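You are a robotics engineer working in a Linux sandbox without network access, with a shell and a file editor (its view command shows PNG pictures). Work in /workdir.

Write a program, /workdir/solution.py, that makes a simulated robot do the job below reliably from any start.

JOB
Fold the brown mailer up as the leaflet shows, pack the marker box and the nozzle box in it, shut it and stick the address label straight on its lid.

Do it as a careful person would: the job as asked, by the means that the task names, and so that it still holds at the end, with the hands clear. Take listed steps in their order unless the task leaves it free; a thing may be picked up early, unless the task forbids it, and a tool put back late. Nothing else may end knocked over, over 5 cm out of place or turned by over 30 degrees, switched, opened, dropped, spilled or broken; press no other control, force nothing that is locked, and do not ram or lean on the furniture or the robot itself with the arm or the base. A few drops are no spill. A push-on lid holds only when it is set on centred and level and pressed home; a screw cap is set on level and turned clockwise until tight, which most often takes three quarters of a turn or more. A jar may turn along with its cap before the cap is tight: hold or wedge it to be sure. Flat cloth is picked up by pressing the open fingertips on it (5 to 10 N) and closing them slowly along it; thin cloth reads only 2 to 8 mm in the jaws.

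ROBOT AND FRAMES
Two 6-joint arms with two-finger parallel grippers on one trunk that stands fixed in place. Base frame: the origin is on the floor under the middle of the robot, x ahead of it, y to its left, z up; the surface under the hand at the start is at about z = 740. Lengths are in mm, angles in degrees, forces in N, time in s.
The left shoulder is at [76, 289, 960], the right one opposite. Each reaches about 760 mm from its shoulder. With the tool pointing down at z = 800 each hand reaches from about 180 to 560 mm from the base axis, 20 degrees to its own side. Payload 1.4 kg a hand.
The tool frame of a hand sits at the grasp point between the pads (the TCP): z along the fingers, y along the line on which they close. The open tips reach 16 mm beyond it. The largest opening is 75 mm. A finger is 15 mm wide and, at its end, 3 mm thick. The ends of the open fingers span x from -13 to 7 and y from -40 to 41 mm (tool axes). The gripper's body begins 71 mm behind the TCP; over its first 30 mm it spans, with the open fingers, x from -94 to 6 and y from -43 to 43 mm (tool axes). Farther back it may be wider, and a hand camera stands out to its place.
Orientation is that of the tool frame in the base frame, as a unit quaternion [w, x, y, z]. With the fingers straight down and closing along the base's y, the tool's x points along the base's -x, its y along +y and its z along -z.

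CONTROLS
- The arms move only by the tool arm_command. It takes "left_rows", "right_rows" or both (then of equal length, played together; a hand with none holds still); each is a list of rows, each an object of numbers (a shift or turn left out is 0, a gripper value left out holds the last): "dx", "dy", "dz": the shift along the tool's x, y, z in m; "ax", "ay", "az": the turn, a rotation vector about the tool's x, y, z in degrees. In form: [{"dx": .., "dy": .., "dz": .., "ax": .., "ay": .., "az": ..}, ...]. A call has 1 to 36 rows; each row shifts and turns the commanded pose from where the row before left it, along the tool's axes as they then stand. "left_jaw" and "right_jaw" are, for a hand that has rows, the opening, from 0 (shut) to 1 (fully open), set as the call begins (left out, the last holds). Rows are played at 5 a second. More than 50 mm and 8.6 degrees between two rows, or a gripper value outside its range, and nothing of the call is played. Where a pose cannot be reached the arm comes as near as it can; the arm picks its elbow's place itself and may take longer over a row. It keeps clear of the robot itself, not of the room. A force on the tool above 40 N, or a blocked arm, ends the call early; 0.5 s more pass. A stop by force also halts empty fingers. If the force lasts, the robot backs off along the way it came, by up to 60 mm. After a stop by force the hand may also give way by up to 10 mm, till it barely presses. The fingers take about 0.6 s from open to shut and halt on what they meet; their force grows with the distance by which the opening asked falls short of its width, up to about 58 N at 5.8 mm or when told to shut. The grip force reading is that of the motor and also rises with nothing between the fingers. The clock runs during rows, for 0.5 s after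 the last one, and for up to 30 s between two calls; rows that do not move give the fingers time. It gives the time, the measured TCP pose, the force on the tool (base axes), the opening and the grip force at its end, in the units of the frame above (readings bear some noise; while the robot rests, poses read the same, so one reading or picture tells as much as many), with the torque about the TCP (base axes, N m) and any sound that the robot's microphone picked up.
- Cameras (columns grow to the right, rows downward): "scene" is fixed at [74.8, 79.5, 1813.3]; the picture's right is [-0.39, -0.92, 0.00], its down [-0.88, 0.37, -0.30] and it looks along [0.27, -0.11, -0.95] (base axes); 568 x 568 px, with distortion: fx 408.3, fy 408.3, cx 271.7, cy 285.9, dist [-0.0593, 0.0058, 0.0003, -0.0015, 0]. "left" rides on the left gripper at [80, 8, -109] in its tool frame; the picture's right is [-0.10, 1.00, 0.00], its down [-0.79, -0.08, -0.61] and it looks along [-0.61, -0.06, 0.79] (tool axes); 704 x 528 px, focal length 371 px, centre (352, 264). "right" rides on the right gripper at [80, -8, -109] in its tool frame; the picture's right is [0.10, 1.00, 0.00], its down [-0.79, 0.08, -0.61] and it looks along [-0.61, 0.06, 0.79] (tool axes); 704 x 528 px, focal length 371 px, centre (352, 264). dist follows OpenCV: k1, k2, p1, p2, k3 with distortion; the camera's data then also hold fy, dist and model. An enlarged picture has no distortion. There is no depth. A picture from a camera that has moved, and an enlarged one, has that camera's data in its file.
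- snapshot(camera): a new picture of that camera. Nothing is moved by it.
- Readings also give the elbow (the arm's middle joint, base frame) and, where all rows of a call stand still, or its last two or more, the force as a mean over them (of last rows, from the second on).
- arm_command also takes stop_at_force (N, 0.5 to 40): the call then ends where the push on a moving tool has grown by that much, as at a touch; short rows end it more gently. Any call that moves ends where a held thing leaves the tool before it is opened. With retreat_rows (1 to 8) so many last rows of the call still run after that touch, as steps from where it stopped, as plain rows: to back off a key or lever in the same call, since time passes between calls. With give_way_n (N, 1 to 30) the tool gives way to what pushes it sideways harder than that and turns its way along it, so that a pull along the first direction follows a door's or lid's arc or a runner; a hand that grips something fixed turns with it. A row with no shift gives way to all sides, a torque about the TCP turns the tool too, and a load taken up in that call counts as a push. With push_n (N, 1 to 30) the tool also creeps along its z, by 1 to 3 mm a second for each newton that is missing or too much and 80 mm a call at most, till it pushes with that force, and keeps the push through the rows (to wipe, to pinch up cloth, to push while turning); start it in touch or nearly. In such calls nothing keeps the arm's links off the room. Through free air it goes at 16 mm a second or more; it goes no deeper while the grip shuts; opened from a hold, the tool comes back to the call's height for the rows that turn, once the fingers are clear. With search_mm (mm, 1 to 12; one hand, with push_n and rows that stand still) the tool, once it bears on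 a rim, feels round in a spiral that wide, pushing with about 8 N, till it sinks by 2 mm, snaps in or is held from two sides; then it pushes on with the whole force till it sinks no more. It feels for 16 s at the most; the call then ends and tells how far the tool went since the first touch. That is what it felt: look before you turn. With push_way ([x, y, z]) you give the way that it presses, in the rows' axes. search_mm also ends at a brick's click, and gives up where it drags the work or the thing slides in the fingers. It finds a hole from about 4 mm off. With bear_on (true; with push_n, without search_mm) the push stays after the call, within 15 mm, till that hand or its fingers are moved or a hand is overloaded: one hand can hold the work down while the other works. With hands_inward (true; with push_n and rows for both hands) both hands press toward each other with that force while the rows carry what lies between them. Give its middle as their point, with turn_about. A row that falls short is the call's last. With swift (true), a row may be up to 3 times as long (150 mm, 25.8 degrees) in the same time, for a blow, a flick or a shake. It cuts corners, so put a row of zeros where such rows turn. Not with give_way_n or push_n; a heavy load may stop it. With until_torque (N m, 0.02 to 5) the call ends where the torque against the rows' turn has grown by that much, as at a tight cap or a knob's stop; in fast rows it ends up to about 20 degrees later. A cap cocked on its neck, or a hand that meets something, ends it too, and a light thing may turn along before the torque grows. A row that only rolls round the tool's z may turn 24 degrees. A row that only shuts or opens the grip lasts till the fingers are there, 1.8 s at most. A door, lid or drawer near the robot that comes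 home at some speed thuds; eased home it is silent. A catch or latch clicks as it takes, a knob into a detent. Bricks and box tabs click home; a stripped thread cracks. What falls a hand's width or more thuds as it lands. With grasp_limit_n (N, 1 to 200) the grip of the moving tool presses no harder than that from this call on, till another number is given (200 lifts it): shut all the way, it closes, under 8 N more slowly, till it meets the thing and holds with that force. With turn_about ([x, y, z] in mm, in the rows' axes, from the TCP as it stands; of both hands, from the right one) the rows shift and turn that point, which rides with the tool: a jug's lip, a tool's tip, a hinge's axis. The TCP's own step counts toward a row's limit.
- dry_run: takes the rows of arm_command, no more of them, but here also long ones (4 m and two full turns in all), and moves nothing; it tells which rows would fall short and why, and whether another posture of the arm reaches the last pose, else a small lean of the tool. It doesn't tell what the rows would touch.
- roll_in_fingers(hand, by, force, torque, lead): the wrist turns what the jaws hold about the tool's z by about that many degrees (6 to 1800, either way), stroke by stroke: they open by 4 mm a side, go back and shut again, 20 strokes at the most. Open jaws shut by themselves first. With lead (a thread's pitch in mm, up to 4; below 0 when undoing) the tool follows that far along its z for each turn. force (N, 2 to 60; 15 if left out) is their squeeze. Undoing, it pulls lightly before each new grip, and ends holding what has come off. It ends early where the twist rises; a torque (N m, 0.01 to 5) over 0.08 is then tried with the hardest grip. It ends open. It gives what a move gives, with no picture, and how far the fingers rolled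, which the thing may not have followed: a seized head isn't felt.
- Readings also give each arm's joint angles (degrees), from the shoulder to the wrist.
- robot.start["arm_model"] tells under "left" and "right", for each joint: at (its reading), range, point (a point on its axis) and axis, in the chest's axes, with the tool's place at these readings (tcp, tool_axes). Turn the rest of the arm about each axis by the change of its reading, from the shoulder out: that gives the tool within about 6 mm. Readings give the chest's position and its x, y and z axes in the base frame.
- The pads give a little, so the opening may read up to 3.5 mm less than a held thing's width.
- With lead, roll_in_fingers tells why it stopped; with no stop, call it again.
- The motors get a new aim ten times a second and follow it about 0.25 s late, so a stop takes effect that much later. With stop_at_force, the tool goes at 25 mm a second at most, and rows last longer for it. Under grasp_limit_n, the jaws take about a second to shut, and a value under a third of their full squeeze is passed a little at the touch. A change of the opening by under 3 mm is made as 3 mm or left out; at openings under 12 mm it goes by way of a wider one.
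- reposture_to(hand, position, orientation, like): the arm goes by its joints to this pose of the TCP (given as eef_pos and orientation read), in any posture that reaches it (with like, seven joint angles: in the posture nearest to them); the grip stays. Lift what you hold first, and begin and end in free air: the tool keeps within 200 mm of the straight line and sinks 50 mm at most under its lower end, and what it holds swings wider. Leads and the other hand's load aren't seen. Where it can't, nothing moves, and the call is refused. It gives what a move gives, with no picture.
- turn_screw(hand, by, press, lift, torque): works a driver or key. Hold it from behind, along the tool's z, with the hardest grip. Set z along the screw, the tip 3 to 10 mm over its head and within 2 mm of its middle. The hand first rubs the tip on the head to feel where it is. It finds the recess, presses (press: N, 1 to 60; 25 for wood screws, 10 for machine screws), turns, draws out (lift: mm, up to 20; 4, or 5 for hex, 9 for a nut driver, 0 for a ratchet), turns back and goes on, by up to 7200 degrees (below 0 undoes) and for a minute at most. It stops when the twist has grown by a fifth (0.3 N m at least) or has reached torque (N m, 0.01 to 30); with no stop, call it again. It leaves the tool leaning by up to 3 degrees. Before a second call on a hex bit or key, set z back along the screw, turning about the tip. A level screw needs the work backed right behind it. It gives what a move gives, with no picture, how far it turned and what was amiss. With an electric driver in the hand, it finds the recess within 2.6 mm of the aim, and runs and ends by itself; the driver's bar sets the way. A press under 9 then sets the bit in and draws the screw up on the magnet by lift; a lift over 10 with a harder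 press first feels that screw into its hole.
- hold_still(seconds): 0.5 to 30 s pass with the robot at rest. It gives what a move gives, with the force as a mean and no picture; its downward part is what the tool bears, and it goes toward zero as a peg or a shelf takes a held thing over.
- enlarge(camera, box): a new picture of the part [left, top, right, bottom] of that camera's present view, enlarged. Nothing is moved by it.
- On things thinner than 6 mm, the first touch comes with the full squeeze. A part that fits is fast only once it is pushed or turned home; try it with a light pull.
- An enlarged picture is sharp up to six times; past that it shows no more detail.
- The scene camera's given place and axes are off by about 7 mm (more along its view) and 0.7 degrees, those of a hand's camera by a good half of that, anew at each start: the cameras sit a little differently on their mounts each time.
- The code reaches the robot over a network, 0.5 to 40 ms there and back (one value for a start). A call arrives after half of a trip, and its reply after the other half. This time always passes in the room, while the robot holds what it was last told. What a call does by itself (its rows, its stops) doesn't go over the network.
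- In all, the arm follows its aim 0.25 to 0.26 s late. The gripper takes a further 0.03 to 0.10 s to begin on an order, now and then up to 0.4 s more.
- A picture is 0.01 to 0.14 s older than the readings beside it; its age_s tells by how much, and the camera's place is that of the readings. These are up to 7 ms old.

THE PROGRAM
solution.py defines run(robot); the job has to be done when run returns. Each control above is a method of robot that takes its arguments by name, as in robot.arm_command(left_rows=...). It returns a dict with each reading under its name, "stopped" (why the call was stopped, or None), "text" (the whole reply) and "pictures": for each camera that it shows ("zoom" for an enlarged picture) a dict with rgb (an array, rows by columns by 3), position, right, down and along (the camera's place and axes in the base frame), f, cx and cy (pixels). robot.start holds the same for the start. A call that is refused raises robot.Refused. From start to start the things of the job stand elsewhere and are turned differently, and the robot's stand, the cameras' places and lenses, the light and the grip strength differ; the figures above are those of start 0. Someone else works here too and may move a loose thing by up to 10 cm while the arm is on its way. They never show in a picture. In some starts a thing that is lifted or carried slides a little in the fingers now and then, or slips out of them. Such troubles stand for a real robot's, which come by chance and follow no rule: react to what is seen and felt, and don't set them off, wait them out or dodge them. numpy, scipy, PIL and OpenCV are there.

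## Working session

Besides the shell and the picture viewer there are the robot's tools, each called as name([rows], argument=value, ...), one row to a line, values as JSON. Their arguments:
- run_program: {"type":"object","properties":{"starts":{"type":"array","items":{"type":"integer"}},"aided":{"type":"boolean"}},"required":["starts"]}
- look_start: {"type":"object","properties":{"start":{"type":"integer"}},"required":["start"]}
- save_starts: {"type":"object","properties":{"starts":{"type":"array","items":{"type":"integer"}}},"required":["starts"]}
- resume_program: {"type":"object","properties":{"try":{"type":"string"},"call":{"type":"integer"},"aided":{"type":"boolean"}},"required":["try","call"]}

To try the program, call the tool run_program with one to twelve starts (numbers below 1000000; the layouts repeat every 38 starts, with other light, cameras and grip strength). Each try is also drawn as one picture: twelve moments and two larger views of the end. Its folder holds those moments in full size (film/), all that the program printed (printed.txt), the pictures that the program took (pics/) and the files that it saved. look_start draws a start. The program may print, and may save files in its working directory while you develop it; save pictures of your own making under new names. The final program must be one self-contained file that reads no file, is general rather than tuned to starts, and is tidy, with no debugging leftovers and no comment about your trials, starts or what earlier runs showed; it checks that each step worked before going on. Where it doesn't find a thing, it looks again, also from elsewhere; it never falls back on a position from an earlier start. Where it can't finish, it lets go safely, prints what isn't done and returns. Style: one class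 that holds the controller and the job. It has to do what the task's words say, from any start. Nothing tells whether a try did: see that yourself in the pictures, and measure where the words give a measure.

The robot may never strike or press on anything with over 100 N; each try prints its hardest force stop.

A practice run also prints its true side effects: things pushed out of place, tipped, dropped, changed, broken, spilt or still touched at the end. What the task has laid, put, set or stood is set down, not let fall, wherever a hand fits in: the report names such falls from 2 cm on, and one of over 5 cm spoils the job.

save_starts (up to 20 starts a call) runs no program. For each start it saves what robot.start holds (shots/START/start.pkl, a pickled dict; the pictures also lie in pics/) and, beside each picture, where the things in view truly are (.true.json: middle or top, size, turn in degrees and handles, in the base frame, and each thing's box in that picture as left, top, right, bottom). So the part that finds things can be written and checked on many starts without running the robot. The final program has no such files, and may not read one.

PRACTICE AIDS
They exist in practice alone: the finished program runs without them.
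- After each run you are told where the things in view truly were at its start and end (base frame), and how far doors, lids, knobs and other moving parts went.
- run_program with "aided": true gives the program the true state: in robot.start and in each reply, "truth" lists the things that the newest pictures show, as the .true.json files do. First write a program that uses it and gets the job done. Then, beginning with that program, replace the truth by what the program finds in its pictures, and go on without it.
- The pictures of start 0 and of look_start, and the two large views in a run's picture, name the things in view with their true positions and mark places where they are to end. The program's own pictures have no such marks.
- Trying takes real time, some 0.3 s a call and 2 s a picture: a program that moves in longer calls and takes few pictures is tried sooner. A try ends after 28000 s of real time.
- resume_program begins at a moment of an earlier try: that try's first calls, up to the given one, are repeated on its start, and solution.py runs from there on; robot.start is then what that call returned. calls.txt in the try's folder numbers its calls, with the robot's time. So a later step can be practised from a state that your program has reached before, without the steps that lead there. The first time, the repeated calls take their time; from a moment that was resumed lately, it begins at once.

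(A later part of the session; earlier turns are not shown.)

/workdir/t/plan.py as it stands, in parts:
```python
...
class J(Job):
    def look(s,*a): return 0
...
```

run_program(starts=[0,13,24,25,35], aided=true)

```text
start 0: the program ran to its end; ended at 192 s after 117 calls; force stops 0; side effects: none; picture: runs/066_start0/film.png
truly, at the start (base frame, mm): brown mailer middle [382.0, -150.0, 741.0], turned -122.0 degrees; marker box middle [382.0, 368.0, 758.0], turned -46.0 degrees; brown mailer inside top [386.0, -152.0, 743.0], turned -122.0 degrees; nozzle box middle [440.0, 308.0, 758.0], turned -46.0 degrees; address label middle [463.0, -479.0, 815.0], turned -68.0 degrees; brown mailer right outer wall middle [316.0, -257.0, 741.0], turned to -0.0 degrees (shut 90.0, open 0.0); brown mailer front wall middle [307.0, -103.0, 741.0], turned to 0.0 degrees (shut 90.0, open 0.0); brown mailer left front ear middle [368.0, -6.0, 741.0], turned to -0.0 degrees (shut 90.0, open 0.0); brown mailer right front ear middle [247.0, -202.0, 741.0], turned to -0.0 degrees (shut 90.0, open 0.0); brown mailer back wall middle [458.0, -196.0, 741.0], turned to -0.0 degrees (shut 90.0, open 0.0); brown mailer right wall top middle [298.0, -288.0, 741.0], turned to 0.0 degrees (shut 90.0, open 0.0); brown mailer right back ear middle [397.0, -294.0, 741.0], turned to 0.0 degrees (shut 90.0, open 0.0); brown mailer right inner wall middle [279.0, -318.0, 741.0], turned to 0.0 degrees (shut 90.0, open 0.0); brown mailer left outer wall middle [448.0, -42.0, 741.0], turned to -0.0 degrees (shut 90.0, open 0.0); brown mailer left wall top middle [467.0, -12.0, 741.0], turned to 0.0 degrees (shut 90.0, open 0.0); brown mailer left inner wall middle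 [485.0, 18.0, 741.0], turned to 0.0 degrees (shut 90.0, open 0.0)
truly, at the end (base frame, mm): brown mailer middle [383.0, -150.0, 742.0], turned -122.0 degrees; marker box middle [382.0, 368.0, 758.0], turned -46.0 degrees; brown mailer inside top [387.0, -152.0, 743.0], turned -122.0 degrees; nozzle box middle [440.0, 308.0, 758.0], turned -46.0 degrees; address label middle [463.0, -479.0, 815.0], turned -68.0 degrees; brown mailer right inner wall middle [280.0, -318.0, 742.0], turned to -0.0 degrees (shut 90.0, open 0.0); brown mailer right wall top middle [298.0, -288.0, 742.0], turned to -0.0 degrees (shut 90.0, open 0.0); web order board middle [404.0, 331.0, 744.0], turned -46.0 degrees; brown mailer right back ear middle [399.0, -291.0, 754.0], turned to 31.1 degrees (shut 90.0, open 0.0); brown mailer right outer wall middle [317.0, -258.0, 742.0], turned to 0.0 degrees (shut 90.0, open 0.0); brown mailer right front ear middle [248.0, -202.0, 742.0], turned to -0.0 degrees (shut 90.0, open 0.0); label feeder middle [500.0, -463.0, 777.0], turned -68.0 degrees; brown mailer right lid wing middle [478.0, -333.0, 742.0], turned to 0.0 degrees (shut 90.0, open 0.0); brown mailer back wall middle [459.0, -197.0, 741.0], turned to 0.0 degrees (shut 90.0, open 0.0); brown mailer front wall middle [308.0, -104.0, 742.0], turned to -0.0 degrees (shut 90.0, open 0.0); brown mailer lid middle [533.0, -243.0, 742.0], turned to 0.0 degrees (shut 90.0, open 0.0)
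truly, parts that move: brown mailer right outer wall turns from 90 (shut) to 0 (open) degrees: -0 at the start, -0 to -0 on the way, 0 at the end; brown mailer front wall turns from 90 (shut) to 0 (open) degrees: 0 at the start, 0 to 0 on the way, -0 at the end; brown mailer left front ear turns from 90 (shut) to 0 (open) degrees: -0 at the start, -0 to -0 on the way, 0 at the end; brown mailer right front ear turns from 90 (shut) to 0 (open) degrees: -0 at the start, -0 to -0 on the way, -0 at the end; brown mailer back wall turns from 90 (shut) to 0 (open) degrees: -0 at the start, -0 to -0 on the way, 0 at the end; brown mailer right wall top turns from 90 (shut) to 0 (open) degrees: 0 at the start, 0 to 0 on the way, -0 at the end; brown mailer right back ear turns from 90 (shut) to 0 (open) degrees: 0 at the start, 0 to 66.7 on the way, 31.1 at the end; brown mailer right inner wall turns from 90 (shut) to 0 (open) degrees: 0 at the start, 0 to 0 on the way, -0 at the end

start 13: the program ran to its end; ended at 173 s after 111 calls; force stops 0; side effects: none; picture: runs/066_start13/film.png
truly, at the start (base frame, mm): brown mailer middle [287.0, 113.0, 741.0], turned -102.0 degrees; marker box middle [345.0, 510.0, 758.0], turned -28.0 degrees; brown mailer inside top [291.0, 112.0, 743.0], turned -102.0 degrees; nozzle box middle [419.0, 471.0, 758.0], turned -28.0 degrees; address label middle [417.0, -276.0, 815.0], turned -60.0 degrees; brown mailer right outer wall middle [260.0, -10.0, 741.0], turned to -0.0 degrees (shut 90.0, open 0.0); brown mailer right wall top middle [252.0, -45.0, 741.0], turned to 0.0 degrees (shut 90.0, open 0.0); brown mailer right back ear middle [348.0, -18.0, 741.0], turned to 0.0 degrees (shut 90.0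, open 0.0); brown mailer right inner wall middle [244.0, -79.0, 741.0], turned to 0.0 degrees (shut 90.0, open 0.0); brown mailer right front ear middle [176.0, 20.0, 741.0], turned to -0.0 degrees (shut 90.0, open 0.0); brown mailer back wall middle [374.0, 94.0, 741.0], turned to -0.0 degrees (shut 90.0, open 0.0); brown mailer front wall middle [200.0, 132.0, 741.0], turned to 0.0 degrees (shut 90.0, open 0.0); brown mailer right lid wing middle [436.0, -28.0, 741.0], turned to 0.0 degrees (shut 90.0, open 0.0); brown mailer lid middle [459.0, 75.0, 741.0], turned to -0.0 degrees (shut 90.0, open 0.0); brown mailer left outer wall middle [314.0, 236.0, 741.0], turned to -0.0 degrees (shut 90.0, open 0.0); brown mailer left back ear middle [397.0, 207.0, 741.0], turned to 0.0 degrees (shut 90.0, open 0.0)
truly, at the end (base frame, mm): brown mailer middle [287.0, 113.0, 742.0], turned -102.0 degrees; marker box middle [345.0, 510.0, 758.0], turned -28.0 degrees; brown mailer inside top [291.0, 112.0, 743.0], turned -102.0 degrees; nozzle box middle [419.0, 471.0, 758.0], turned -28.0 degrees; address label middle [417.0, -276.0, 815.0], turned -60.0 degrees; brown mailer left inner wall middle [330.0, 305.0, 742.0], turned to -0.0 degrees (shut 90.0, open 0.0); web order board middle [378.0, 482.0, 744.0], turned -28.0 degrees; brown mailer left wall top middle [322.0, 271.0, 742.0], turned to -0.0 degrees (shut 90.0, open 0.0); brown mailer left outer wall middle [314.0, 236.0, 742.0], turned to 0.0 degrees (shut 90.0, open 0.0); brown mailer left front ear middle [227.0, 244.0, 742.0], turned to -0.0 degrees (shut 90.0, open 0.0); label feeder middle [452.0, -256.0, 777.0], turned -60.0 degrees; brown mailer left back ear middle [398.0, 206.0, 742.0], turned to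 0.0 degrees (shut 90.0, open 0.0); brown mailer front wall middle [201.0, 132.0, 742.0], turned to -0.0 degrees (shut 90.0, open 0.0); brown mailer left lid wing middle [483.0, 178.0, 742.0], turned to 0.0 degrees (shut 90.0, open 0.0); web order leaflet middle [645.0, 420.0, 873.0], turned -90.0 degrees; brown mailer back wall middle [374.0, 94.0, 741.0], turned to 0.0 degrees (shut 90.0, open 0.0)
truly, parts that move: brown mailer right outer wall turns from 90 (shut) to 0 (open) degrees: -0 at the start, -0 to -0 on the way, 0 at the end; brown mailer right wall top turns from 90 (shut) to 0 (open) degrees: 0 at the start, 0 to 0 on the way, -0 at the end; brown mailer right back ear turns from 90 (shut) to 0 (open) degrees: 0 at the start, 0 to 0.4 on the way, 0.1 at the end; brown mailer right inner wall turns from 90 (shut) to 0 (open) degrees: 0 at the start, 0 to 0 on the way, -0 at the end; brown mailer right front ear turns from 90 (shut) to 0 (open) degrees: -0 at the start, -0 to -0 on the way, -0 at the end; brown mailer back wall turns from 90 (shut) to 0 (open) degrees: -0 at the start, -0 to -0 on the way, 0 at the end; brown mailer front wall turns from 90 (shut) to 0 (open) degrees: 0 at the start, 0 to 0 on the way, -0 at the end; brown mailer right lid wing turns from 90 (shut) to 0 (open) degrees: 0 at the start, 0 to 0 on the way, 0 at the end

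start 24: the program ran to its end; ended at 598 s after 356 calls; force stops 0; side effects: none; picture: runs/066_start24/film.png
truly, at the start (base frame, mm): brown mailer middle [447.0, -25.0, 741.0], turned -54.0 degrees; marker box middle [443.0, 370.0, 758.0], turned 26.0 degrees; brown mailer inside top [450.0, -23.0, 743.0], turned -54.0 degrees; nozzle box middle [518.0, 406.0, 758.0], turned 26.0 degrees; address label middle [567.0, -350.0, 815.0], turned -124.0 degrees; brown mailer left front ear middle [308.0, 17.0, 741.0], turned to -0.0 degrees (shut 90.0, open 0.0); brown mailer front wall middle [375.0, -77.0, 741.0], turned to 0.0 degrees (shut 90.0, open 0.0); brown mailer left outer wall middle [373.0, 77.0, 741.0], turned to -0.0 degrees (shut 90.0, open 0.0); brown mailer left wall top middle [352.0, 106.0, 741.0], turned to -0.0 degrees (shut 90.0, open 0.0); brown mailer left inner wall middle [332.0, 135.0, 741.0], turned to 0.0 degrees (shut 90.0, open 0.0); brown mailer right front ear middle [442.0, -170.0, 741.0], turned to -0.0 degrees (shut 90.0, open 0.0); web order board middle [485.0, 379.0, 744.0], turned 26.0 degrees; brown mailer left back ear middle [451.0, 119.0, 741.0], turned to 0.0 degrees (shut 90.0, open 0.0); brown mailer back wall middle [519.0, 27.0, 741.0], turned to -0.0 degrees (shut 90.0, open 0.0); brown mailer right outer wall middle [520.0, -127.0, 741.0], turned to -0.0 degrees (shut 90.0, open 0.0); brown mailer right wall top middle [541.0, -157.0, 741.0], turned to 0.0 degrees (shut 90.0, open 0.0)
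truly, at the end (base frame, mm): brown mailer middle [394.0, -20.0, 742.0], turned -93.0 degrees; marker box middle [443.0, 370.0, 758.0], turned 26.0 degrees; brown mailer inside top [398.0, -20.0, 743.0], turned -93.0 degrees; nozzle box middle [518.0, 406.0, 758.0], turned 26.0 degrees; address label middle [567.0, -350.0, 815.0], turned -124.0 degrees; web order board middle [485.0, 379.0, 744.0], turned 26.0 degrees; brown mailer left inner wall middle [404.0, 177.0, 742.0], turned to 0.6 degrees (shut 90.0, open 0.0); brown mailer right inner wall middle [385.0, -217.0, 742.0], turned to 0.8 degrees (shut 90.0, open 0.0); brown mailer left wall top middle [402.0, 142.0, 742.0], turned to -0.7 degrees (shut 90.0, open 0.0); brown mailer right wall top middle [387.0, -181.0, 742.0], turned to -0.5 degrees (shut 90.0, open 0.0); brown mailer left outer wall middle [400.0, 106.0, 742.0], turned to 0.4 degrees (shut 90.0, open 0.0); brown mailer left front ear middle [362.0, 74.0, 776.0], turned to 85.7 degrees (shut 90.0, open 0.0); brown mailer right front ear middle [354.0, -110.0, 776.0], turned to 85.4 degrees (shut 90.0, open 0.0); brown mailer right outer wall middle [389.0, -145.0, 742.0], turned to -0.1 degrees (shut 90.0, open 0.0); label feeder middle [600.0, -372.0, 777.0], turned -124.0 degrees; brown mailer left back ear middle [486.0, 69.0, 766.0], turned to 83.4 degrees (shut 90.0, open 0.0)
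truly, parts that move: brown mailer left front ear turns from 90 (shut) to 0 (open) degrees: -0 at the start, -6.1 to 150 on the way, 85.7 at the end; brown mailer front wall turns from 90 (shut) to 0 (open) degrees: 0 at the start, 0 to 137.9 on the way, 81.6 at the end; brown mailer left outer wall turns from 90 (shut) to 0 (open) degrees: -0 at the start, -0.1 to 0.9 on the way, 0.4 at the end; brown mailer left wall top turns from 90 (shut) to 0 (open) degrees: -0 at the start, -0.7 to 0.2 on the way, -0.7 at the end; brown mailer left inner wall turns from 90 (shut) to 0 (open) degrees: 0 at the start, 0 to 0.8 on the way, 0.6 at the end; brown mailer right front ear turns from 90 (shut) to 0 (open) degrees: -0 at the start, -6.1 to 149.8 on the way, 85.4 at the end; brown mailer left back ear turns from 90 (shut) to 0 (open) degrees: 0 at the start, 0 to 141.7 on the way, 83.4 at the end; brown mailer back wall turns from 90 (shut) to 0 (open) degrees: -0 at the start, -0.4 to 4.9 on the way, -0 at the end

start 25: the program ran to its end; ended at 601 s after 363 calls; force stops 0; side effects: none; picture: runs/066_start25/film.png
truly, at the start (base frame, mm): brown mailer middle [470.0, 5.0, 741.0], turned -96.0 degrees; marker box middle [653.0, 351.0, 758.0], turned -166.0 degrees; brown mailer inside top [474.0, 5.0, 743.0], turned -96.0 degrees; nozzle box middle [571.0, 330.0, 758.0], turned -166.0 degrees; address label middle [632.0, -367.0, 815.0], turned -123.0 degrees; brown mailer right front ear middle [370.0, -100.0, 741.0], turned to -0.0 degrees (shut 90.0, open 0.0); brown mailer front wall middle [381.0, 14.0, 741.0], turned to -0.0 degrees (shut 90.0, open 0.0); brown mailer right outer wall middle [456.0, -120.0, 741.0], turned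 to -0.0 degrees (shut 90.0, open 0.0); brown mailer right wall top middle [453.0, -156.0, 741.0], turned to 0.0 degrees (shut 90.0, open 0.0); brown mailer right inner wall middle [449.0, -191.0, 741.0], turned to 0.0 degrees (shut 90.0, open 0.0); brown mailer right back ear middle [545.0, -119.0, 741.0], turned to 0.0 degrees (shut 90.0, open 0.0); brown mailer left front ear middle [394.0, 128.0, 741.0], turned to -0.0 degrees (shut 90.0, open 0.0); brown mailer back wall middle [558.0, -4.0, 741.0], turned to -0.0 degrees (shut 90.0, open 0.0); brown mailer left outer wall middle [483.0, 130.0, 741.0], turned to -0.0 degrees (shut 90.0, open 0.0); brown mailer left wall top middle [486.0, 166.0, 741.0], turned to 0.0 degrees (shut 90.0, open 0.0); brown mailer right lid wing middle [634.0, -119.0, 741.0], turned to 0.0 degrees (shut 90.0, open 0.0)
truly, at the end (base frame, mm): brown mailer middle [441.0, 21.0, 742.0], turned -92.0 degrees; marker box middle [653.0, 351.0, 758.0], turned -166.0 degrees; brown mailer inside top [445.0, 21.0, 743.0], turned -92.0 degrees; nozzle box middle [571.0, 330.0, 758.0], turned -166.0 degrees; address label middle [632.0, -367.0, 815.0], turned -123.0 degrees; brown mailer right inner wall middle [434.0, -176.0, 742.0], turned to 0.6 degrees (shut 90.0, open 0.0); brown mailer left inner wall middle [448.0, 218.0, 742.0], turned to 0.6 degrees (shut 90.0, open 0.0); brown mailer right wall top middle [435.0, -141.0, 742.0], turned to -0.6 degrees (shut 90.0, open 0.0); brown mailer left wall top middle [447.0, 183.0, 742.0], turned to -0.5 degrees (shut 90.0, open 0.0); brown mailer left front ear middle [407.0, 114.0, 777.0], turned to 86.1 degrees (shut 90.0, open 0.0); brown mailer right front ear middle [401.0, -69.0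, 777.0], turned to 85.7 degrees (shut 90.0, open 0.0); brown mailer right outer wall middle [437.0, -105.0, 742.0], turned to 0.1 degrees (shut 90.0, open 0.0); brown mailer left outer wall middle [446.0, 147.0, 742.0], turned to 0.2 degrees (shut 90.0, open 0.0); web order board middle [610.0, 350.0, 744.0], turned -166.0 degrees; label feeder middle [666.0, -389.0, 777.0], turned -123.0 degrees; brown mailer right back ear middle [502.0, -74.0, 781.0], turned to 82.2 degrees (shut 90.0, open 0.0)
truly, parts that move: brown mailer right front ear turns from 90 (shut) to 0 (open) degrees: -0 at the start, -6 to 149.5 on the way, 85.7 at the end; brown mailer front wall turns from 90 (shut) to 0 (open) degrees: -0 at the start, -0 to 137.9 on the way, 80 at the end; brown mailer right outer wall turns from 90 (shut) to 0 (open) degrees: -0 at the start, -0.9 to 1.8 on the way, 0.1 at the end; brown mailer right wall top turns from 90 (shut) to 0 (open) degrees: 0 at the start, -0.7 to 0.6 on the way, -0.6 at the end; brown mailer right inner wall turns from 90 (shut) to 0 (open) degrees: 0 at the start, 0 to 0.9 on the way, 0.6 at the end; brown mailer right back ear turns from 90 (shut) to 0 (open) degrees: 0 at the start, 0 to 139.3 on the way, 82.2 at the end; brown mailer left front ear turns from 90 (shut) to 0 (open) degrees: -0 at the start, -6 to 150.2 on the way, 86.1 at the end; brown mailer back wall turns from 90 (shut) to 0 (open) degrees: -0 at the start, -0.4 to 80.1 on the way, 40.4 at the end

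start 35: the program ran to its end; ended at 604 s after 351 calls; force stops 0; side effects: none; picture: runs/066_start35/film.png
truly, at the start (base frame, mm): brown mailer middle [408.0, -31.0, 741.0], turned -90.0 degrees; marker box middle [412.0, 330.0, 758.0], turned 32.0 degrees; brown mailer inside top [412.0, -31.0, 743.0], turned -90.0 degrees; nozzle box middle [483.0, 375.0, 758.0], turned 32.0 degrees; address label middle [463.0, -379.0, 815.0], turned -95.0 degrees; brown mailer right front ear middle [321.0, -147.0, 741.0], turned to -0.0 degrees (shut 90.0, open 0.0); brown mailer front wall middle [319.0, -32.0, 741.0], turned to 0.0 degrees (shut 90.0, open 0.0); brown mailer right outer wall middle [408.0, -157.0, 741.0], turned to -0.0 degrees (shut 90.0, open 0.0); brown mailer right wall top middle [409.0, -193.0, 741.0], turned to 0.0 degrees (shut 90.0, open 0.0); brown mailer right inner wall middle [409.0, -228.0, 741.0], turned to 0.0 degrees (shut 90.0, open 0.0); brown mailer left front ear middle [320.0, 83.0, 741.0], turned to -0.0 degrees (shut 90.0, open 0.0); brown mailer left wall top middle [407.0, 131.0, 741.0], turned to 0.0 degrees (shut 90.0, open 0.0); brown mailer left inner wall middle [407.0, 166.0, 741.0], turned to 0.0 degrees (shut 90.0, open 0.0); brown mailer left outer wall middle [407.0, 95.0, 741.0], turned to -0.0 degrees (shut 90.0, open 0.0); brown mailer right back ear middle [496.0, -146.0, 741.0], turned to 0.0 degrees (shut 90.0, open 0.0); brown mailer back wall middle [497.0, -31.0, 741.0], turned to -0.0 degrees (shut 90.0, open 0.0)
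truly, at the end (base frame, mm): brown mailer middle [449.0, -79.0, 741.0], turned -112.0 degrees; marker box middle [412.0, 330.0, 758.0], turned 32.0 degrees; brown mailer inside top [452.0, -80.0, 743.0], turned -112.0 degrees; nozzle box middle [483.0, 375.0, 758.0], turned 32.0 degrees; address label middle [463.0, -379.0, 815.0], turned -95.0 degrees; web order board middle [452.0, 344.0, 744.0], turned 32.0 degrees; brown mailer right inner wall middle [376.0, -262.0, 742.0], turned to 0.5 degrees (shut 90.0, open 0.0); label feeder middle [504.0, -382.0, 777.0], turned -95.0 degrees; brown mailer right wall top middle [389.0, -229.0, 742.0], turned to -0.4 degrees (shut 90.0, open 0.0); brown mailer right outer wall middle [402.0, -196.0, 742.0], turned to 0.1 degrees (shut 90.0, open 0.0); brown mailer right front ear middle [376.0, -149.0, 779.0], turned to 85.1 degrees (shut 90.0, open 0.0); brown mailer right back ear middle [474.0, -188.0, 781.0], turned to 84.0 degrees (shut 90.0, open 0.0); brown mailer right lid wing middle [546.0, -231.0, 821.0], turned to 0.6 degrees (shut 90.0, open 0.0); brown mailer front wall middle [388.0, -55.0, 772.0], turned to 73.3 degrees (shut 90.0, open 0.0); web order leaflet middle [695.0, 320.0, 873.0], turned -90.0 degrees; brown mailer back wall middle [524.0, -108.0, 763.0], turned to 41.3 degrees (shut 90.0, open 0.0)
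truly, parts that move: brown mailer right front ear turns from 90 (shut) to 0 (open) degrees: -0 at the start, -0 to 149.5 on the way, 85.1 at the end; brown mailer front wall turns from 90 (shut) to 0 (open) degrees: 0 at the start, 0 to 124.6 on the way, 73.3 at the end; brown mailer right outer wall turns from 90 (shut) to 0 (open) degrees: -0 at the start, -1.7 to 1.1 on the way, 0.1 at the end; brown mailer right wall top turns from 90 (shut) to 0 (open) degrees: 0 at the start, -0.7 to 0.2 on the way, -0.4 at the end; brown mailer right inner wall turns from 90 (shut) to 0 (open) degrees: 0 at the start, 0 to 1.2 on the way, 0.5 at the end; brown mailer left front ear turns from 90 (shut) to 0 (open) degrees: -0 at the start, -0 to 150.1 on the way, 85.6 at the end; brown mailer left wall top turns from 90 (shut) to 0 (open) degrees: 0 at the start, -0.7 to 0.6 on the way, -0.6 at the end; brown mailer left inner wall turns from 90 (shut) to 0 (open) degrees: 0 at the start, 0 to 0.8 on the way, 0.6 at the end
```

```bash
cd /workdir; cat > t/log.sh <<'E'
#!/bin/bash
r=$1; shift
for k in "$@"; do echo "--- $k"; grep -E "^==|way|!!|>>|PRINT|Error|look.*step|STOP|File|locate" runs/${r}_start$k/log.txt | awk '/^==/{printf "\n%s %s", $2, $(NF-2); next} {sub(/^ +/,""); sub(/look [0-9]+ step /,""); sub(/PRINT Trouble while trying to [a-z ]*:/,"T:"); printf " | %s", substr($0,1,130)}' | sed -e 's/ moved / mv/g' -e 's/ [0-9.]*s |/ |/g' -e 's/ [0-9.]*s$//'; echo; done
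E
chmod +x t/log.sh; t/log.sh 066 0 13 24 25 35; cat /tmp/p1.txt | cut -c1-330
```

```text
--- 0

55 t=106 | way back_ear right | >> 81 stopped in row 1 (left hand): the arm was blocked (hand on something outside); the commanded pose is now the measured one | T: the left arm was stopped: stopped in row 1 (left hand): the arm was blocked (hand on something outside); the commanded pose is  | slr mv1 M(393,-142,-120) err (1,-1,-0.1) 0.89/413 0.95/452 rbe 23/25 lbe 1/?
90 t=154 | way back_ear right | !! 109 the right hand slipped off the right back ear | T: the right hand slipped off the right back ear. | slr mv1 M(394,-142,-120) err (1,0,-0.1) 0.90/429 0.94/453 rbe 28/31 lbe 1/?
117 t=191
--- 13

55 t=102 | way back_ear right | !! 77 the right hand slipped off the right back ear | T: the right hand slipped off the right back ear. | slr mv1 M(284,107,-102) err (-0,0,-0.0) 0.95/414 0.95/415 lbe 0/0 rbe 0/?
85 t=139 | way back_ear right | !! 103 the right hand slipped off the right back ear | T: the right hand slipped off the right back ear. | slr mv1 M(284,107,-102) err (-0,1,-0.0) 0.95/413 0.95/413 lbe 0/0 rbe 0/?
111 t=172
--- 24

55 t=118 | way back_ear left | sl mv1 M(450,-3,-51) err (0,0,-0.0) 0.90/336 0.90/335 lbe 84/83 rbe 0/?
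104 t=192 | way carry (395,0,-90) left left back ear [-0. -1. -0.] 10 | sl mv2 M(393,0,-89) err (-0,-0,0.7) 0.94/307 0.94/305  lbe 84/?
121 t=214 | way back_ear right | sl mv0 M(394,0,-89) err (0,-0,0.7) 0.93/309 0.93/308  rbe 83/?
170 t=286 | way carry (410,-75,-75) right right back ear [-0. -1. -0.] 10 | slr mv4 M(407,-73,-75) err (0,-0,0.1) 0.92/327 0.92/326 rbe 83/83
186 t=324 | way carry (410,-75,-75) right right back ear [-0. -1. -0.] 10 | slr mv3 M(409,-72,-74) err (0,1,0.6) 0.91/323 0.91/323 rbe 83/83
206 t=366 | way prise right 10 | slr mv8 M(414,-70,-72) err (-0,1,0.6) 0.92/327 0.93/332 fw 34/33
244 t=426 | way front_wall right | slr mv1 M(415,-71,-72) err (0,1,0.8) 0.83/338 0.91/366 fw 81/81
279 t=478 | way front_ear right right | slr mv1 M(414,-71,-72) err (0,0,0.6) 0.91/362 0.90/361 rfe 84/85 fw 81/81
310 t=527 | way carry (395,0,-90) right front wall [1. 0. 0.] 10 | sl mv4 M(398,0,-89) err (-0,0,0.5) 0.84/358 0.88/372  fw 80/?
329 t=549 | way front_ear left left | sl mv1 M(397,0,-89) err (-0,1,0.7) 0.87/380 0.88/387 lfe 83/85 fw 81/?
356 t=598 | STOP
--- 25

55 t=109 | way back_ear right | s mv1 M(470,-16,-98) err (-0,0,0.0) 0.95/250 0.95/250 rbe 82/82 lbe 1/?
102 t=182 | way carry (440,-15,-90) right right back ear [-0. -1. -0.] 10 | s mv6 M(445,-13,-90) err (-0,1,-0.5) 0.96/239 0.96/239 rbe 83/82
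121 t=205 | way back_ear left | s mv0 M(445,-14,-90) err (0,1,-0.5) 0.96/251 0.95/252  lbe 83/?
168 t=276 | way prise right 10 | s mv3 M(444,-9,-89) err (-0,1,0.2) 0.98/261 0.97/260  fw 31/?
201 t=332 | way front_wall right | s mv1 M(444,-10,-89) err (0,0,-0.5) 0.73/242 0.98/307  fw 80/?
230 t=380 | way front_ear right right | s mv0 M(444,-10,-89) err (0,0,-0.5) 0.97/301 0.95/298 rfe 84/85 fw 80/?
253 t=427 | way front_ear left left | s mv1 M(443,-10,-88) err (0,1,-0.3) 0.97/315 0.96/318 lfe 83/86 fw 81/?
276 t=475 | way carry (440,0,-95) right front wall [1. 0. 0.] 10 | s mv3 M(441,1,-94) err (0,1,-0.1) 0.92/288 0.98/309  fw 79/?
292 t=496 | way back_wall right | s mv1 M(442,1,-94) err (-1,1,-0.1) 0.97/286 0.97/285  bw 43/?
363 t=600 | STOP
--- 35

55 t=112 | way back_ear right | slr mv1 M(399,-24,-89) err (0,-0,0.1) 0.92/448 0.92/454 rbe 84/84 lbe 1/?
107 t=185 | way back_ear left | slr mv1 M(399,-24,-89) err (1,0,0.1) 0.92/459 0.92/459  lbe 82/?
159 t=258 | way carry (425,-75,-110) right right back ear [-0. -1. -0.] 10 | slr mv5 M(422,-71,-110) err (0,-1,0.1) 0.89/435 0.88/435 rbe 84/84
178 t=300 | way prise left 10 | slr mv16 M(437,-74,-115) err (-0,-0,-0.2) 0.75/335 0.89/395 rbe 84/73 fw 37/38
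217 t=362 | way front_wall right | slr mv15 M(442,-72,-110) err (-0,-0,-0.5) 0.87/397 0.87/397 rbe 84/73 fw 82/73
247 t=414 | way front_ear right right | sr mv1 M(441,-72,-110) err (-0,-1,0.3) 0.89/388 0.89/388 rfe 84/85 rbe 84/73 fw 82/73
270 t=462 | way front_ear left left | sr mv1 M(441,-71,-110) err (-0,0,-0.4) 0.88/377 0.88/376 rbe 84/73 fw 83/73 lfe 84/?
296 t=510 | way back_wall right | sr mv1 M(440,-71,-111) err (0,-1,0.1) 0.91/363 0.91/362 fw 83/73 bw 44/41
351 t=604 | STOP
0 (382,-150,-122) be [cr rbe10 380,-90,-95] be [cr rbe10 425,-135,-85] p2 fw fe [cr fw10 380,-90,-95] fe bw sw [cr fw10 395,0,-90] sw p p w w c s FAIL Trouble while trying to stick the label on: there is no place for the mailer. 32s
1 (477,57,-64) be1 [cl lbe10 440,-15,-90] be p fw fe fe [cr fw10 440,0,-95] bw sw sw p p(10,0,-12) w [cr fw10 440,-45,-85] w c1 s [dl -50 440,90,-85] l 19s
2 (400,-154,-84) be1 [cr lbe10 335,-120,-90] be [cr rbe10 440,-210,-110] p3 fw1 fe [cr fw10 395,-165,-95] fe bw sw [cr fw10 395,-30,-85] sw p p [cr fw10 395,-30,-95] w [cr fw10 395,-30,-85] w c s l 35s
3 (424,-50,-106) be1 [cr lbe30 395,15,-85] be [cr rbe10 425,-60,-110] p1 fw [cr fw10 395,-15,-95] fe fe bw sw [cl fw10 395,120,-90] sw p p w [cl fw10 395,0,-90] w c s l 39s
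4 (272,5,-93) be be [cr rbe10 410,-90,-75] p fw fe [cr fw10 395,-45,-95] fe bw sw [cr fw10 395,30,-90] sw p p w [cl fw10 395,-15,-85] w c s [dr -50 395,-120,-85] l1 34s
5 (365,-44,-100) be be [cr rbe10 425,-105,-75] p fw fe [cr fw10 395,-30,-95] fe bw sw [cl fw10 395,30,-90] sw p p w w c s FAIL Trouble while trying to stick the label on: there is no place for the mailer. 41s
6 (455,-174,-108) be [cr rbe10 395,-135,-95] be [cr rbe10 425,-120,-90] p2 fw fe fe bw [cr fw10 380,-120,-85] sw [cr fw10 395,0,-90] sw p p w w c s FAIL Trouble while trying to stick the label on: there is no place for the mailer. 38s
7 (429,-138,-102) be [cr rbe10 380,-30,-95] be [cr rbe10 425,-120,-90] p2 fw fe fe bw sw [cr fw10 395,0,-90] sw p p w w c s l 44s
8 (418,-154,-105) be [cr rbe10 395,-105,-100] be [cr rbe10 440,-90,-115] p1 fw [cr fw10 395,-135,-90] fe [cr fw10 395,-105,-100] fe bw sw [cr fw10 395,0,-90] sw p p w w c s FAIL Trouble while trying to stick the label on: there is no place for the mailer. 35s
9 (487,-97,-113) [dr -50 380,-45,-113] be be [cr rbe10 425,-60,-110] p1 fw [cr fw10 380,-45,-90] fe fe bw sw sw p p w w c s l 31s
10 (368,-25,-88) be be [cr rbe10 425,-105,-90] p2 fw fe fe bw sw [cr fw10 395,30,-90] sw p p w w c s FAIL Trouble while trying to stick the label on: there is no place for the mailer. 35s
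11 (427,43,-113) be [cr rbe10 395,0,-90] be [cr rbe10 410,-60,-70] p fw fe [cr fw10 395,0,-90] fe bw sw [cl fw10 395,30,-90] sw p p w w c s FAIL Trouble while trying to stick the label on: there is no place for the mailer. 37s
12 (472,-11,-118) be [cr rbe10 395,0,-90] be [cr rbe10 410,-75,-75] p fw fe [cr fw10 395,0,-90] fe bw sw sw p p w w c s l 33s
13 (287,113,-102) be be [cl lbe10 395,60,-115] p1 fw1 [cl fw10 380,45,-95] fe fe bw sw [cl fw10 395,90,-70] sw p p [cl fw10 395,0,-90] w [cr fw10 395,-15,-85] w c s [dr -50 440,-75,-85] l1 55s
14 (368,-129,-77) be be [cr lbe10 425,-105,-75] p fw fe [cr fw10 395,-75,-90] fe bw sw [cr fw10 395,0,-90] sw p p w w c s FAIL Trouble while trying to stick the label on: there is no place for the mailer. 47s
15 (352,-96,-88) be be [cr lbe10 425,-120,-80] p fw fe [cr fw10 395,-60,-100] fe bw sw sw p p w [cr fw10 395,0,-90] w c s l 34s
16 (282,-9,-119) be1 [cl lbe10 395,-45,-95] be [cr rbe10 425,-105,-90] p2 fw fe fe bw sw [cr fw10 395,0,-90] sw p1 p1 w [cr fw10 395,-15,-85] w c s [dr -50 395,-120,-85] l1 38s
17 (476,15,-119) be [cr rbe10 395,-105,-90] be [cr rbe10 425,-75,-115] p1 fw [cr fw10 395,-60,-90] fe fe bw sw sw p p [cr fw10 395,0,-90] w w c s l 30s
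18 (278,24,-101) be be [cl lbe10 425,0,-70] p fw fe [cl fw10 395,0,-90] fe bw sw [cl fw10 395,90,-95] sw p1 p1 w [cl fw10 380,-45,-85] w c s [dr -50 395,-120,-85] l1 37s
19 (425,-7,-122) be [cr rbe10 395,0,-90] be [cl lbe10 425,60,-90] p fw fe fe bw1 sw sw p p w [cl fw10 395,0,-90] w c s l 27s
20 (431,-94,-68) be1 [cl lbe10 395,-30,-85] be [cr rbe10 425,-150,-90] p2 fw fe fe bw sw sw p1 p1 [cr fw10 395,0,-90] w w c s FAIL Trouble while trying to stick the label on: there is no place for the mailer. 34s
21 (368,-92,-80) [dr -50 380,-150,-80] be be [cr lbe10 425,-135,-90] p2 fw fe fe bw sw [cr fw10 395,0,-90] sw p p w w c s FAIL Trouble while trying to stick the label on: there is no place for the mailer. 42s
22 (467,-180,-100) [dr -50 380,-120,-100] be be [cr lbe10 440,-135,-75] p fw fe [cr fw10 395,-120,-95] fe bw sw sw p p [cr fw10 395,0,-90] w w c s l 34s
23 (365,56,-93) be be [cr rbe10 425,-75,-80] p fw fe [cr fw10 395,0,-90] fe bw sw [cr fw10 395,-15,-95] sw p p w [cr fw10 395,0,-90] w c s l 29s
24 (447,-25,-54) be1 [cl lbe10 395,0,-90] be [cl lbe10 425,0,-110] p1 fw [cl fw10 395,0,-90] fe fe bw sw sw p p w w c s l 26s
25 (470,5,-96) be be p1 fw fe fe [cl fw10 440,0,-95] bw sw sw p(40,25,0) p1 w [cr fw10 440,-45,-85] w c1 s [dl -50 440,90,-85] l 19s
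26 (473,-37,-119) be [cr rbe10 395,0,-90] be [cr rbe10 425,-75,-80] p fw fe [cr fw10 395,0,-90] fe bw sw [cr fw10 395,-15,-95] sw p p w [cr fw10 395,0,-90] w c s l 36s
27 (443,-13,-119) be [cr rbe10 395,0,-90] be [cl lbe10 410,75,-115] p1 fw [cl fw10 395,0,-90] fe fe bw sw sw p p w w c s l 38s
28 (367,80,-109) be be [cl lbe10 410,75,-105] p1 fw [cl fw10 395,0,-90] fe fe bw sw [cl fw10 380,120,-90] sw p p w [cl fw10 395,0,-90] w c s FAIL Trouble while trying to stick the label on: there is no place for the mailer. 52s
29 (370,-145,-105) be1 [cr lbe30 395,-105,-100] be [cr rbe10 395,-165,-120] p1 fw1 fe [cr fw10 395,-105,-100] fe bw sw [cr fw10 395,0,-90] sw p p w w c s l 21s
30 (356,-171,-113) be [cr rbe10 380,-120,-90] be [cr lbe10 425,-135,-85] p2 fw fe [cr fw10 395,-105,-100] fe bw sw [cr fw10 395,0,-90] sw p p w [cr fw10 395,-15,-85] w c s [dr -50 395,-120,-85] l1 25s
31 (325,-120,-73) [dr -50 395,-150,-73] be be [cr rbe10 425,-120,-90] p2 fw fe fe bw sw [cr fw10 395,0,-90] sw p p w [cl fw10 380,0,-80] w c s FAIL Trouble while trying to stick the label on: there is no place for the mailer. 23s
32 (284,-226,-83) be1 [cr lbe10 335,-120,-120] be FAIL Trouble while trying to prise up the front wall: there is no place for the mailer. 9s
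33 (430,-177,-100) [dr -50 350,-105,-100] be be [cr rbe10 380,-105,-125] p1 fw1 [cr fw10 395,-150,-100] fe fe bw sw sw p1 p1 [cr fw10 395,0,-90] w w c s l 17s
34 (376,-113,-96) be be [cr rbe10 425,-120,-90] p2 fw fe fe bw sw [cr fw10 395,0,-90] sw p p w w c s l 20s
35 (408,-31,-90) be be [cr rbe10 425,-90,-80] p fw fe [cr fw10 395,-45,-95] fe bw sw [cr fw10 395,30,-90] sw p p w w c s l 22s
36 (448,85,-124) be [cr rbe10 395,0,-90] be [cr rbe10 425,-30,-75] p fw fe [cl fw10 395,30,-90] fe bw sw [cl fw10 395,60,-90] sw p1 p1 w [cl fw10 395,0,-90] w c s l 24s
37 (380,-65,-96) be be [cr rbe10 425,-120,-90] p2 fw fe fe bw sw [cr fw10 395,0,-90] sw p p w w c s FAIL Trouble while trying to stick the label on: there is no place for the mailer. 25s
```

```bash
cd /workdir && sed -n '/== 55/,/== 90/p' runs/066_start0/log.txt | cut -c1-120; sed -n '/== 55/,/== 85/p' runs/066_start13/log.txt | cut -c1-120;  sed -n '/== 55/,/== 102/p' runs/066_start25/log.txt | cut -c1-120; sed -n '/== 178/,/== 247/p' runs/066_start35/log.txt | cut -c1-120
```

```text
== 55 fold the right back ear t=106 real=186 cpu=19
  way back_ear right 0s
  look 60 hold slr moved 0 M(393,-142,-120) err (0,0,-0.0) 0.93/282  0.2s
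     61 hold 31 l at [ 0.  43.2 11.8] lag [-0.   1.8  0.2] w 74.9 lead 1.7
     62 hold 33 l at [-3.3 37.6 -1.9] lag [3.3 7.4 5.9] w 74.9 lead 8.3
  look 65 peel slr moved 0 M(393,-141,-120) err (0,-0,-0.0) 0.75/226  0.3s
     66 peel 95 r at [133.1  77.6   7.1] lag [-1.9  4.4  2.6] w 31.6 lead 0.7
     71 peel 97 r at [133.   75.7  -2. ] lag [-3.8  6.3  4.8] w 31.6 lead 1.4
     72 peel 98 r at [124.4  76.7  -0.9] lag [1.7 5.3 3.6] w 32.0 lead 4.1
     73 bear 37 l at [-0.9 38.1 -1.5] lag [1.2 7.2 5.5] w 74.9 lead 7.8
     74 peel 100 r at [123.7  76.9  -0.6] lag [2.5 5.1 3.4] w 32.0 lead 6.1
     75 peel 102 r at [121.2  77.3  15.1] lag [ 3.6  4.7 -0.7] w 32.0 lead 6.9
     76 peel 102 r at [118.9  76.1  21.1] lag [ 4.6  5.9 -0.7] w 32.0 lead 6.4
     77 peel 102 r at [116.4  76.2  29. ] lag [4.1 5.8 0.2] w 32.0 lead 5.2
     78 peel 102 r at [108.   76.1  44. ] lag [ 4.9  5.9 -0.7] w 31.6 lead 2.7
     80 peel 105 r at [117.2  76.   32.9] lag [2.9 6.  0.9] w 31.6 lead 2.2
  >> 81 stopped in row 1 (left hand): the arm was blocked (hand on something outside); the commanded pose is now the mea
  PRINT Trouble while trying to fold the right back ear: the left arm was stopped: stopped in row 1 (left hand): the arm
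     82 lift 270 l at [-26.7  30.2  51.6] lag [0.9 3.9 6. ] w 74.9 lead 1.4
  look 89 step slr moved 1 M(393,-142,-120) err (1,-1,-0.1) 0.89/413 0.95/452 rbe 23/25 lbe 1/? 0.6s
== 90 fold the right back ear t=154 real=308 cpu=21
== 55 fold the right back ear t=102 real=188 cpu=19
  way back_ear right 0s
  look 60 hold slr moved 1 M(283,108,-102) err (-0,-1,-0.1) 0.92/217  0.2s
     61 hold 31 l at [-0.6 41.2 11.4] lag [0.6 3.8 0.6] w 75.0 lead 1.1
     64 hold 33 l at [-5.6 35.1 -0.7] lag [5.6 9.9 4.7] w 74.7 lead 4.6
  look 67 peel slr moved 0 M(284,108,-102) err (-0,-0,-0.1) 0.82/173  0.2s
     68 peel 95 r at [133.3  80.4   9.4] lag [-2.2  1.6  0.3] w 31.5 lead 1.0
     73 peel 97 r at [137.4  77.1  -3.4] lag [-8.2  4.9  6.1] w 31.5 lead 1.6
     74 peel 98 r at [95.9 86.  10. ] lag [30.3 -4.  -7.3] w 31.5 lead 0.8
     75 bear 37 l at [-4.2 35.2 -0.1] lag [4.3 9.6 4.1] w 74.7 lead 4.1
     76 peel 100 r at [79.4 89.7 16.8] lag [ 46.8  -7.7 -14.1] w 31.5 lead 1.0
     77 peel 102 r at [66.3 94.7 40.9] lag [ 58.5 -12.7 -26.5] w 31.5 lead 0.6
  !! 77 the right hand slipped off the right back ear
  PRINT Trouble while trying to fold the right back ear: the right hand slipped off the right back ear.
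     78 lift 270 r at [131.3  75.   73.3] lag [-0.9 -0.   0.4] w 31.5 lead 0.7
     79 lift 270 l at [-18.2  45.3  62.9] lag [ 1.  -0.5 -1.4] w 75.0 lead 0.6
  look 84 step slr moved 1 M(284,107,-102) err (-0,0,-0.0) 0.95/414 0.95/415 lbe 0/0 rbe 0/? 0.6s
== 85 fold the right back ear t=139 real=281 cpu=21
== 55 fold the right back ear t=109 real=208 cpu=21
  way back_ear right 0s
  look 60 hold slr moved 0 M(469,-16,-98) err (0,-0,-0.0) 0.83/200  0.2s
     61 hold 31 l at [ 2.4 45.2 16.9] lag [-2.4 -0.2 -4.9] w 74.9 lead 2.1
     66 hold 33 l at [-7.4 37.6  0.4] lag [7.4 7.4 3.6] w 74.5 lead 8.1
  look 69 peel slr moved 0 M(469,-16,-98) err (-0,-0,-0.0) 0.91/204  0.2s
     70 peel 95 r at [131.   82.5   9.9] lag [ 0.2 -0.5 -0.2] w 32.5 lead 1.2
     71 peel 97 r at [132.9  77.1  -3.4] lag [-3.7  4.8  6.2] w 32.2 lead 2.0
     72 peel 98 r at [123.2  76.3  -2.3] lag [3.  5.7 5. ] w 32.9 lead 3.9
     73 bear 37 l at [-3.4 36.9  0.6] lag [3.6 8.2 3.4] w 74.5 lead 7.3
     74 peel 100 r at [122.   76.7  -0.9] lag [4.1 5.3 3.7] w 33.2 lead 5.9
     75 peel 102 r at [120.4  77.4  12.2] lag [4.4 4.6 2.2] w 33.2 lead 6.8
     76 peel 102 r at [116.6  76.5  21. ] lag [ 6.8  5.5 -0.5] w 32.9 lead 6.4
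     77 peel 102 r at [116.   76.4  26. ] lag [4.5 5.6 3.3] w 32.9 lead 5.6
     78 peel 102 r at [109.2  76.2  41. ] lag [3.6 5.8 2.3] w 32.5 lead 3.3
     80 peel 105 r at [114.   76.6  35.1] lag [ 6.1  5.4 -1.3] w 32.5 lead 3.1
     81 bear 37 l at [-5.3 37.   0.4] lag [5.6 8.1 3.6] w 74.5 lead 8.4
     82 peel 107 r at [139.8  83.8  64.4] lag [-1.4 -1.8  0.4] w 32.5 lead 1.3
  look 86 fold slr moved 0 M(469,-15,-98) err (-0,-1,-0.0) 0.96/265 rbe 18/23 0.2s
     87 fold 150 r at [149.9  83.8   2.4] lag [-0.3  0.2  1.6] w 0.0 lead 1.0
     89 fold 152 r at [114.1  84.9  31.7] lag [ 4.6 -0.9 -1.6] w 0.0 lead 1.6
     90 fold 155 r at [98.  84.8 39.6] lag [ 7.8 -0.8 -2.2] w 0.0 lead 1.8
     91 fold 155 r at [93.7 84.1 38.3] lag [ 2.5 -0.1  1.9] w 0.0 lead 1.5
     92 fold 155 r at [86.2 84.7 38.3] lag [ 0.  -0.7  2.2] w 0.0 lead 1.2
     93 fold 155 r at [75.7 85.2 38.5] lag [ 0.8 -1.2 -0.2] w 0.0 lead 0.9
     94 fold 155 r at [67.5 84.9 34.6] lag [ 0.1 -0.9 -0.8] w 0.0 lead 1.1
     95 fold 155 r at [59.1 84.8 27.1] lag [ 1.  -0.8  0. ] w 0.0 lead 0.9
     97 fold 158 r at [115.4  84.1  76.1] lag [-0.4 -0.2  0.7] w 0.0 lead 1.4
     98 lift 270 l at [-15.1  45.5  59.3] lag [-1.7 -0.2  2.2] w 74.9 lead 1.1
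  look 101 step s moved 1 M(470,-16,-98) err (-0,0,0.0) 0.95/250 0.95/250 rbe 82/82 lbe 1/? 0.3s
== 102 fold the left back ear t=182 real=393 cpu=22
== 178 prise up the front wall t=300 real=669 cpu=47
  way prise left 10 0s
  look 183 take slr moved 0 M(422,-70,-110) err (0,-1,0.1) 0.90/343  0.3s
     184 take 47 r at [95.  82.8 25.2] lag [-2.6  3.2  2.1] w 27.6 lead 0.7
  grip 186 r 2.3
     187 prise 122 l at [ -32.8 -108.    32.8] lag [3.7 3.3 3. ] w 75.0 lead 0.7
     188 prise 123 r at [93.  85.3 73.9] lag [-0.7  0.7  3.4] w 2.0 lead 1.3
     189 prise 124 l at [-30.9 -82.8  26.7] lag [1.8 4.1 5.1] w 75.0 lead 1.2
     194 prise 126 r at [93.5 87.2 44.8] lag [ -1.1  -1.2 -14.5] w 2.0 lead 3.5
     196 lift 270 r at [97.3 78.  83.9] lag [ 0.1 -1.6  0.3] w 24.0 lead 1.3
  look 200 hold slr moved 10 M(431,-71,-111) err (-2,2,0.1) tilt 4 0.69/250 rbe 84/73 0.2s
     201 hold 31 r at [29.3  4.6 10.4] lag [-1.3  0.4  1.6] w 36.0 lead 0.6
     203 hold 33 r at [31.7  3.   0. ] lag [-3.7  2.   4. ] w 35.9 lead 5.7
     204 prise 130 l at [-27.6 -84.9  29. ] lag [-1.5  9.4  9. ] w 75.0 lead 6.7
     205 prise 130 l at [-33.3 -73.8  41.2] lag [4.2 4.9 3.9] w 75.0 lead 7.6
     206 prise 130 l at [-35.  -62.1  51.2] lag [ 5.9  1.3 -0.2] w 75.0 lead 8.3
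     207 prise 130 l at [-32.4 -25.3  76.8] lag [  3.3 -26.1 -21.6] w 75.0 lead 4.5
     208 prise 130 l at [-31.3 -38.8  58.4] lag [ 2.2 -2.2 -0.7] w 75.0 lead 1.7
     210 prise 133 l at [-30.7 -94.6  92. ] lag [1.6 0.7 0.2] w 75.0 lead 0.9
     211 lift 270 r at [52.3  8.4 57.6] lag [-0.7  0.7  1.4] w 36.0 lead 0.8
  look 216 step slr moved 16 M(437,-74,-115) err (-0,-0,-0.2) 0.75/335 0.89/395 rbe 84/73 fw 37/38 0.5s
== 217 raise the front wall t=362 real=783 cpu=49
  way front_wall right 0s
  look 221 hold sr moved 1 M(437,-74,-115) err (-0,-1,-0.1) 0.87/169 rbe 84/73 0.1s
     222 hold 31 l at [-15.   24.5   5.2] lag [-0.   3.5  6.8] w 40.0 lead 0.5
     227 hold 33 l at [-18.4  21.6  -3.3] lag [3.4 6.4 7.3] w 39.9 lead 9.6
  look 229 fold sr moved 0 M(437,-74,-115) err (-0,-1,-0.1) 0.90/164 rbe 84/73 0.2s
     230 fold 150 r at [  70.  -119.    25.8] lag [-2.   1.2  1.8] w 0.0 lead 0.6
     232 fold 152 r at [ 67.2 -80.8  47.3] lag [ 0.8 -8.3 -4.5] w 0.0 lead 2.2
     233 fold 155 r at [ 67.7 -70.1  53. ] lag [ 0.3 -6.1 -3.5] w 0.0 lead 3.4
     234 fold 155 r at [ 68.3 -64.   52.9] lag [-0.3  0.5 -0. ] w 0.0 lead 3.4
     235 fold 155 r at [ 67.9 -50.6  51.9] lag [0.1 0.4 1.1] w 0.0 lead 2.3
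     236 fold 155 r at [ 67.8 -36.9  48.3] lag [ 0.2 -0.6  1.5] w 0.0 lead 1.5
     237 fold 155 r at [ 68.2 -32.4  45.9] lag [-0.2  6.5 -2.4] w 0.0 lead 2.2
     238 fold 155 r at [ 65.1 -18.7  42.9] lag [ 2.9  2.5 -8.6] w 0.0 lead 3.1
     240 fold 158 r at [ 67.6 -84.4  89.5] lag [ 0.4 -1.5 -0.8] w 0.0 lead 0.7
     241 lift 270 l at [-41.8  29.5  60.2] lag [-0.4 -1.5 -2.7] w 40.0 lead 1.4
  look 246 step slr moved 15 M(442,-72,-110) err (-0,-0,-0.5) 0.87/397 0.87/397 rbe 84/73 fw 82/73 0.4s
== 247 fold the right front ear t=414 real=868 cpu=51
```

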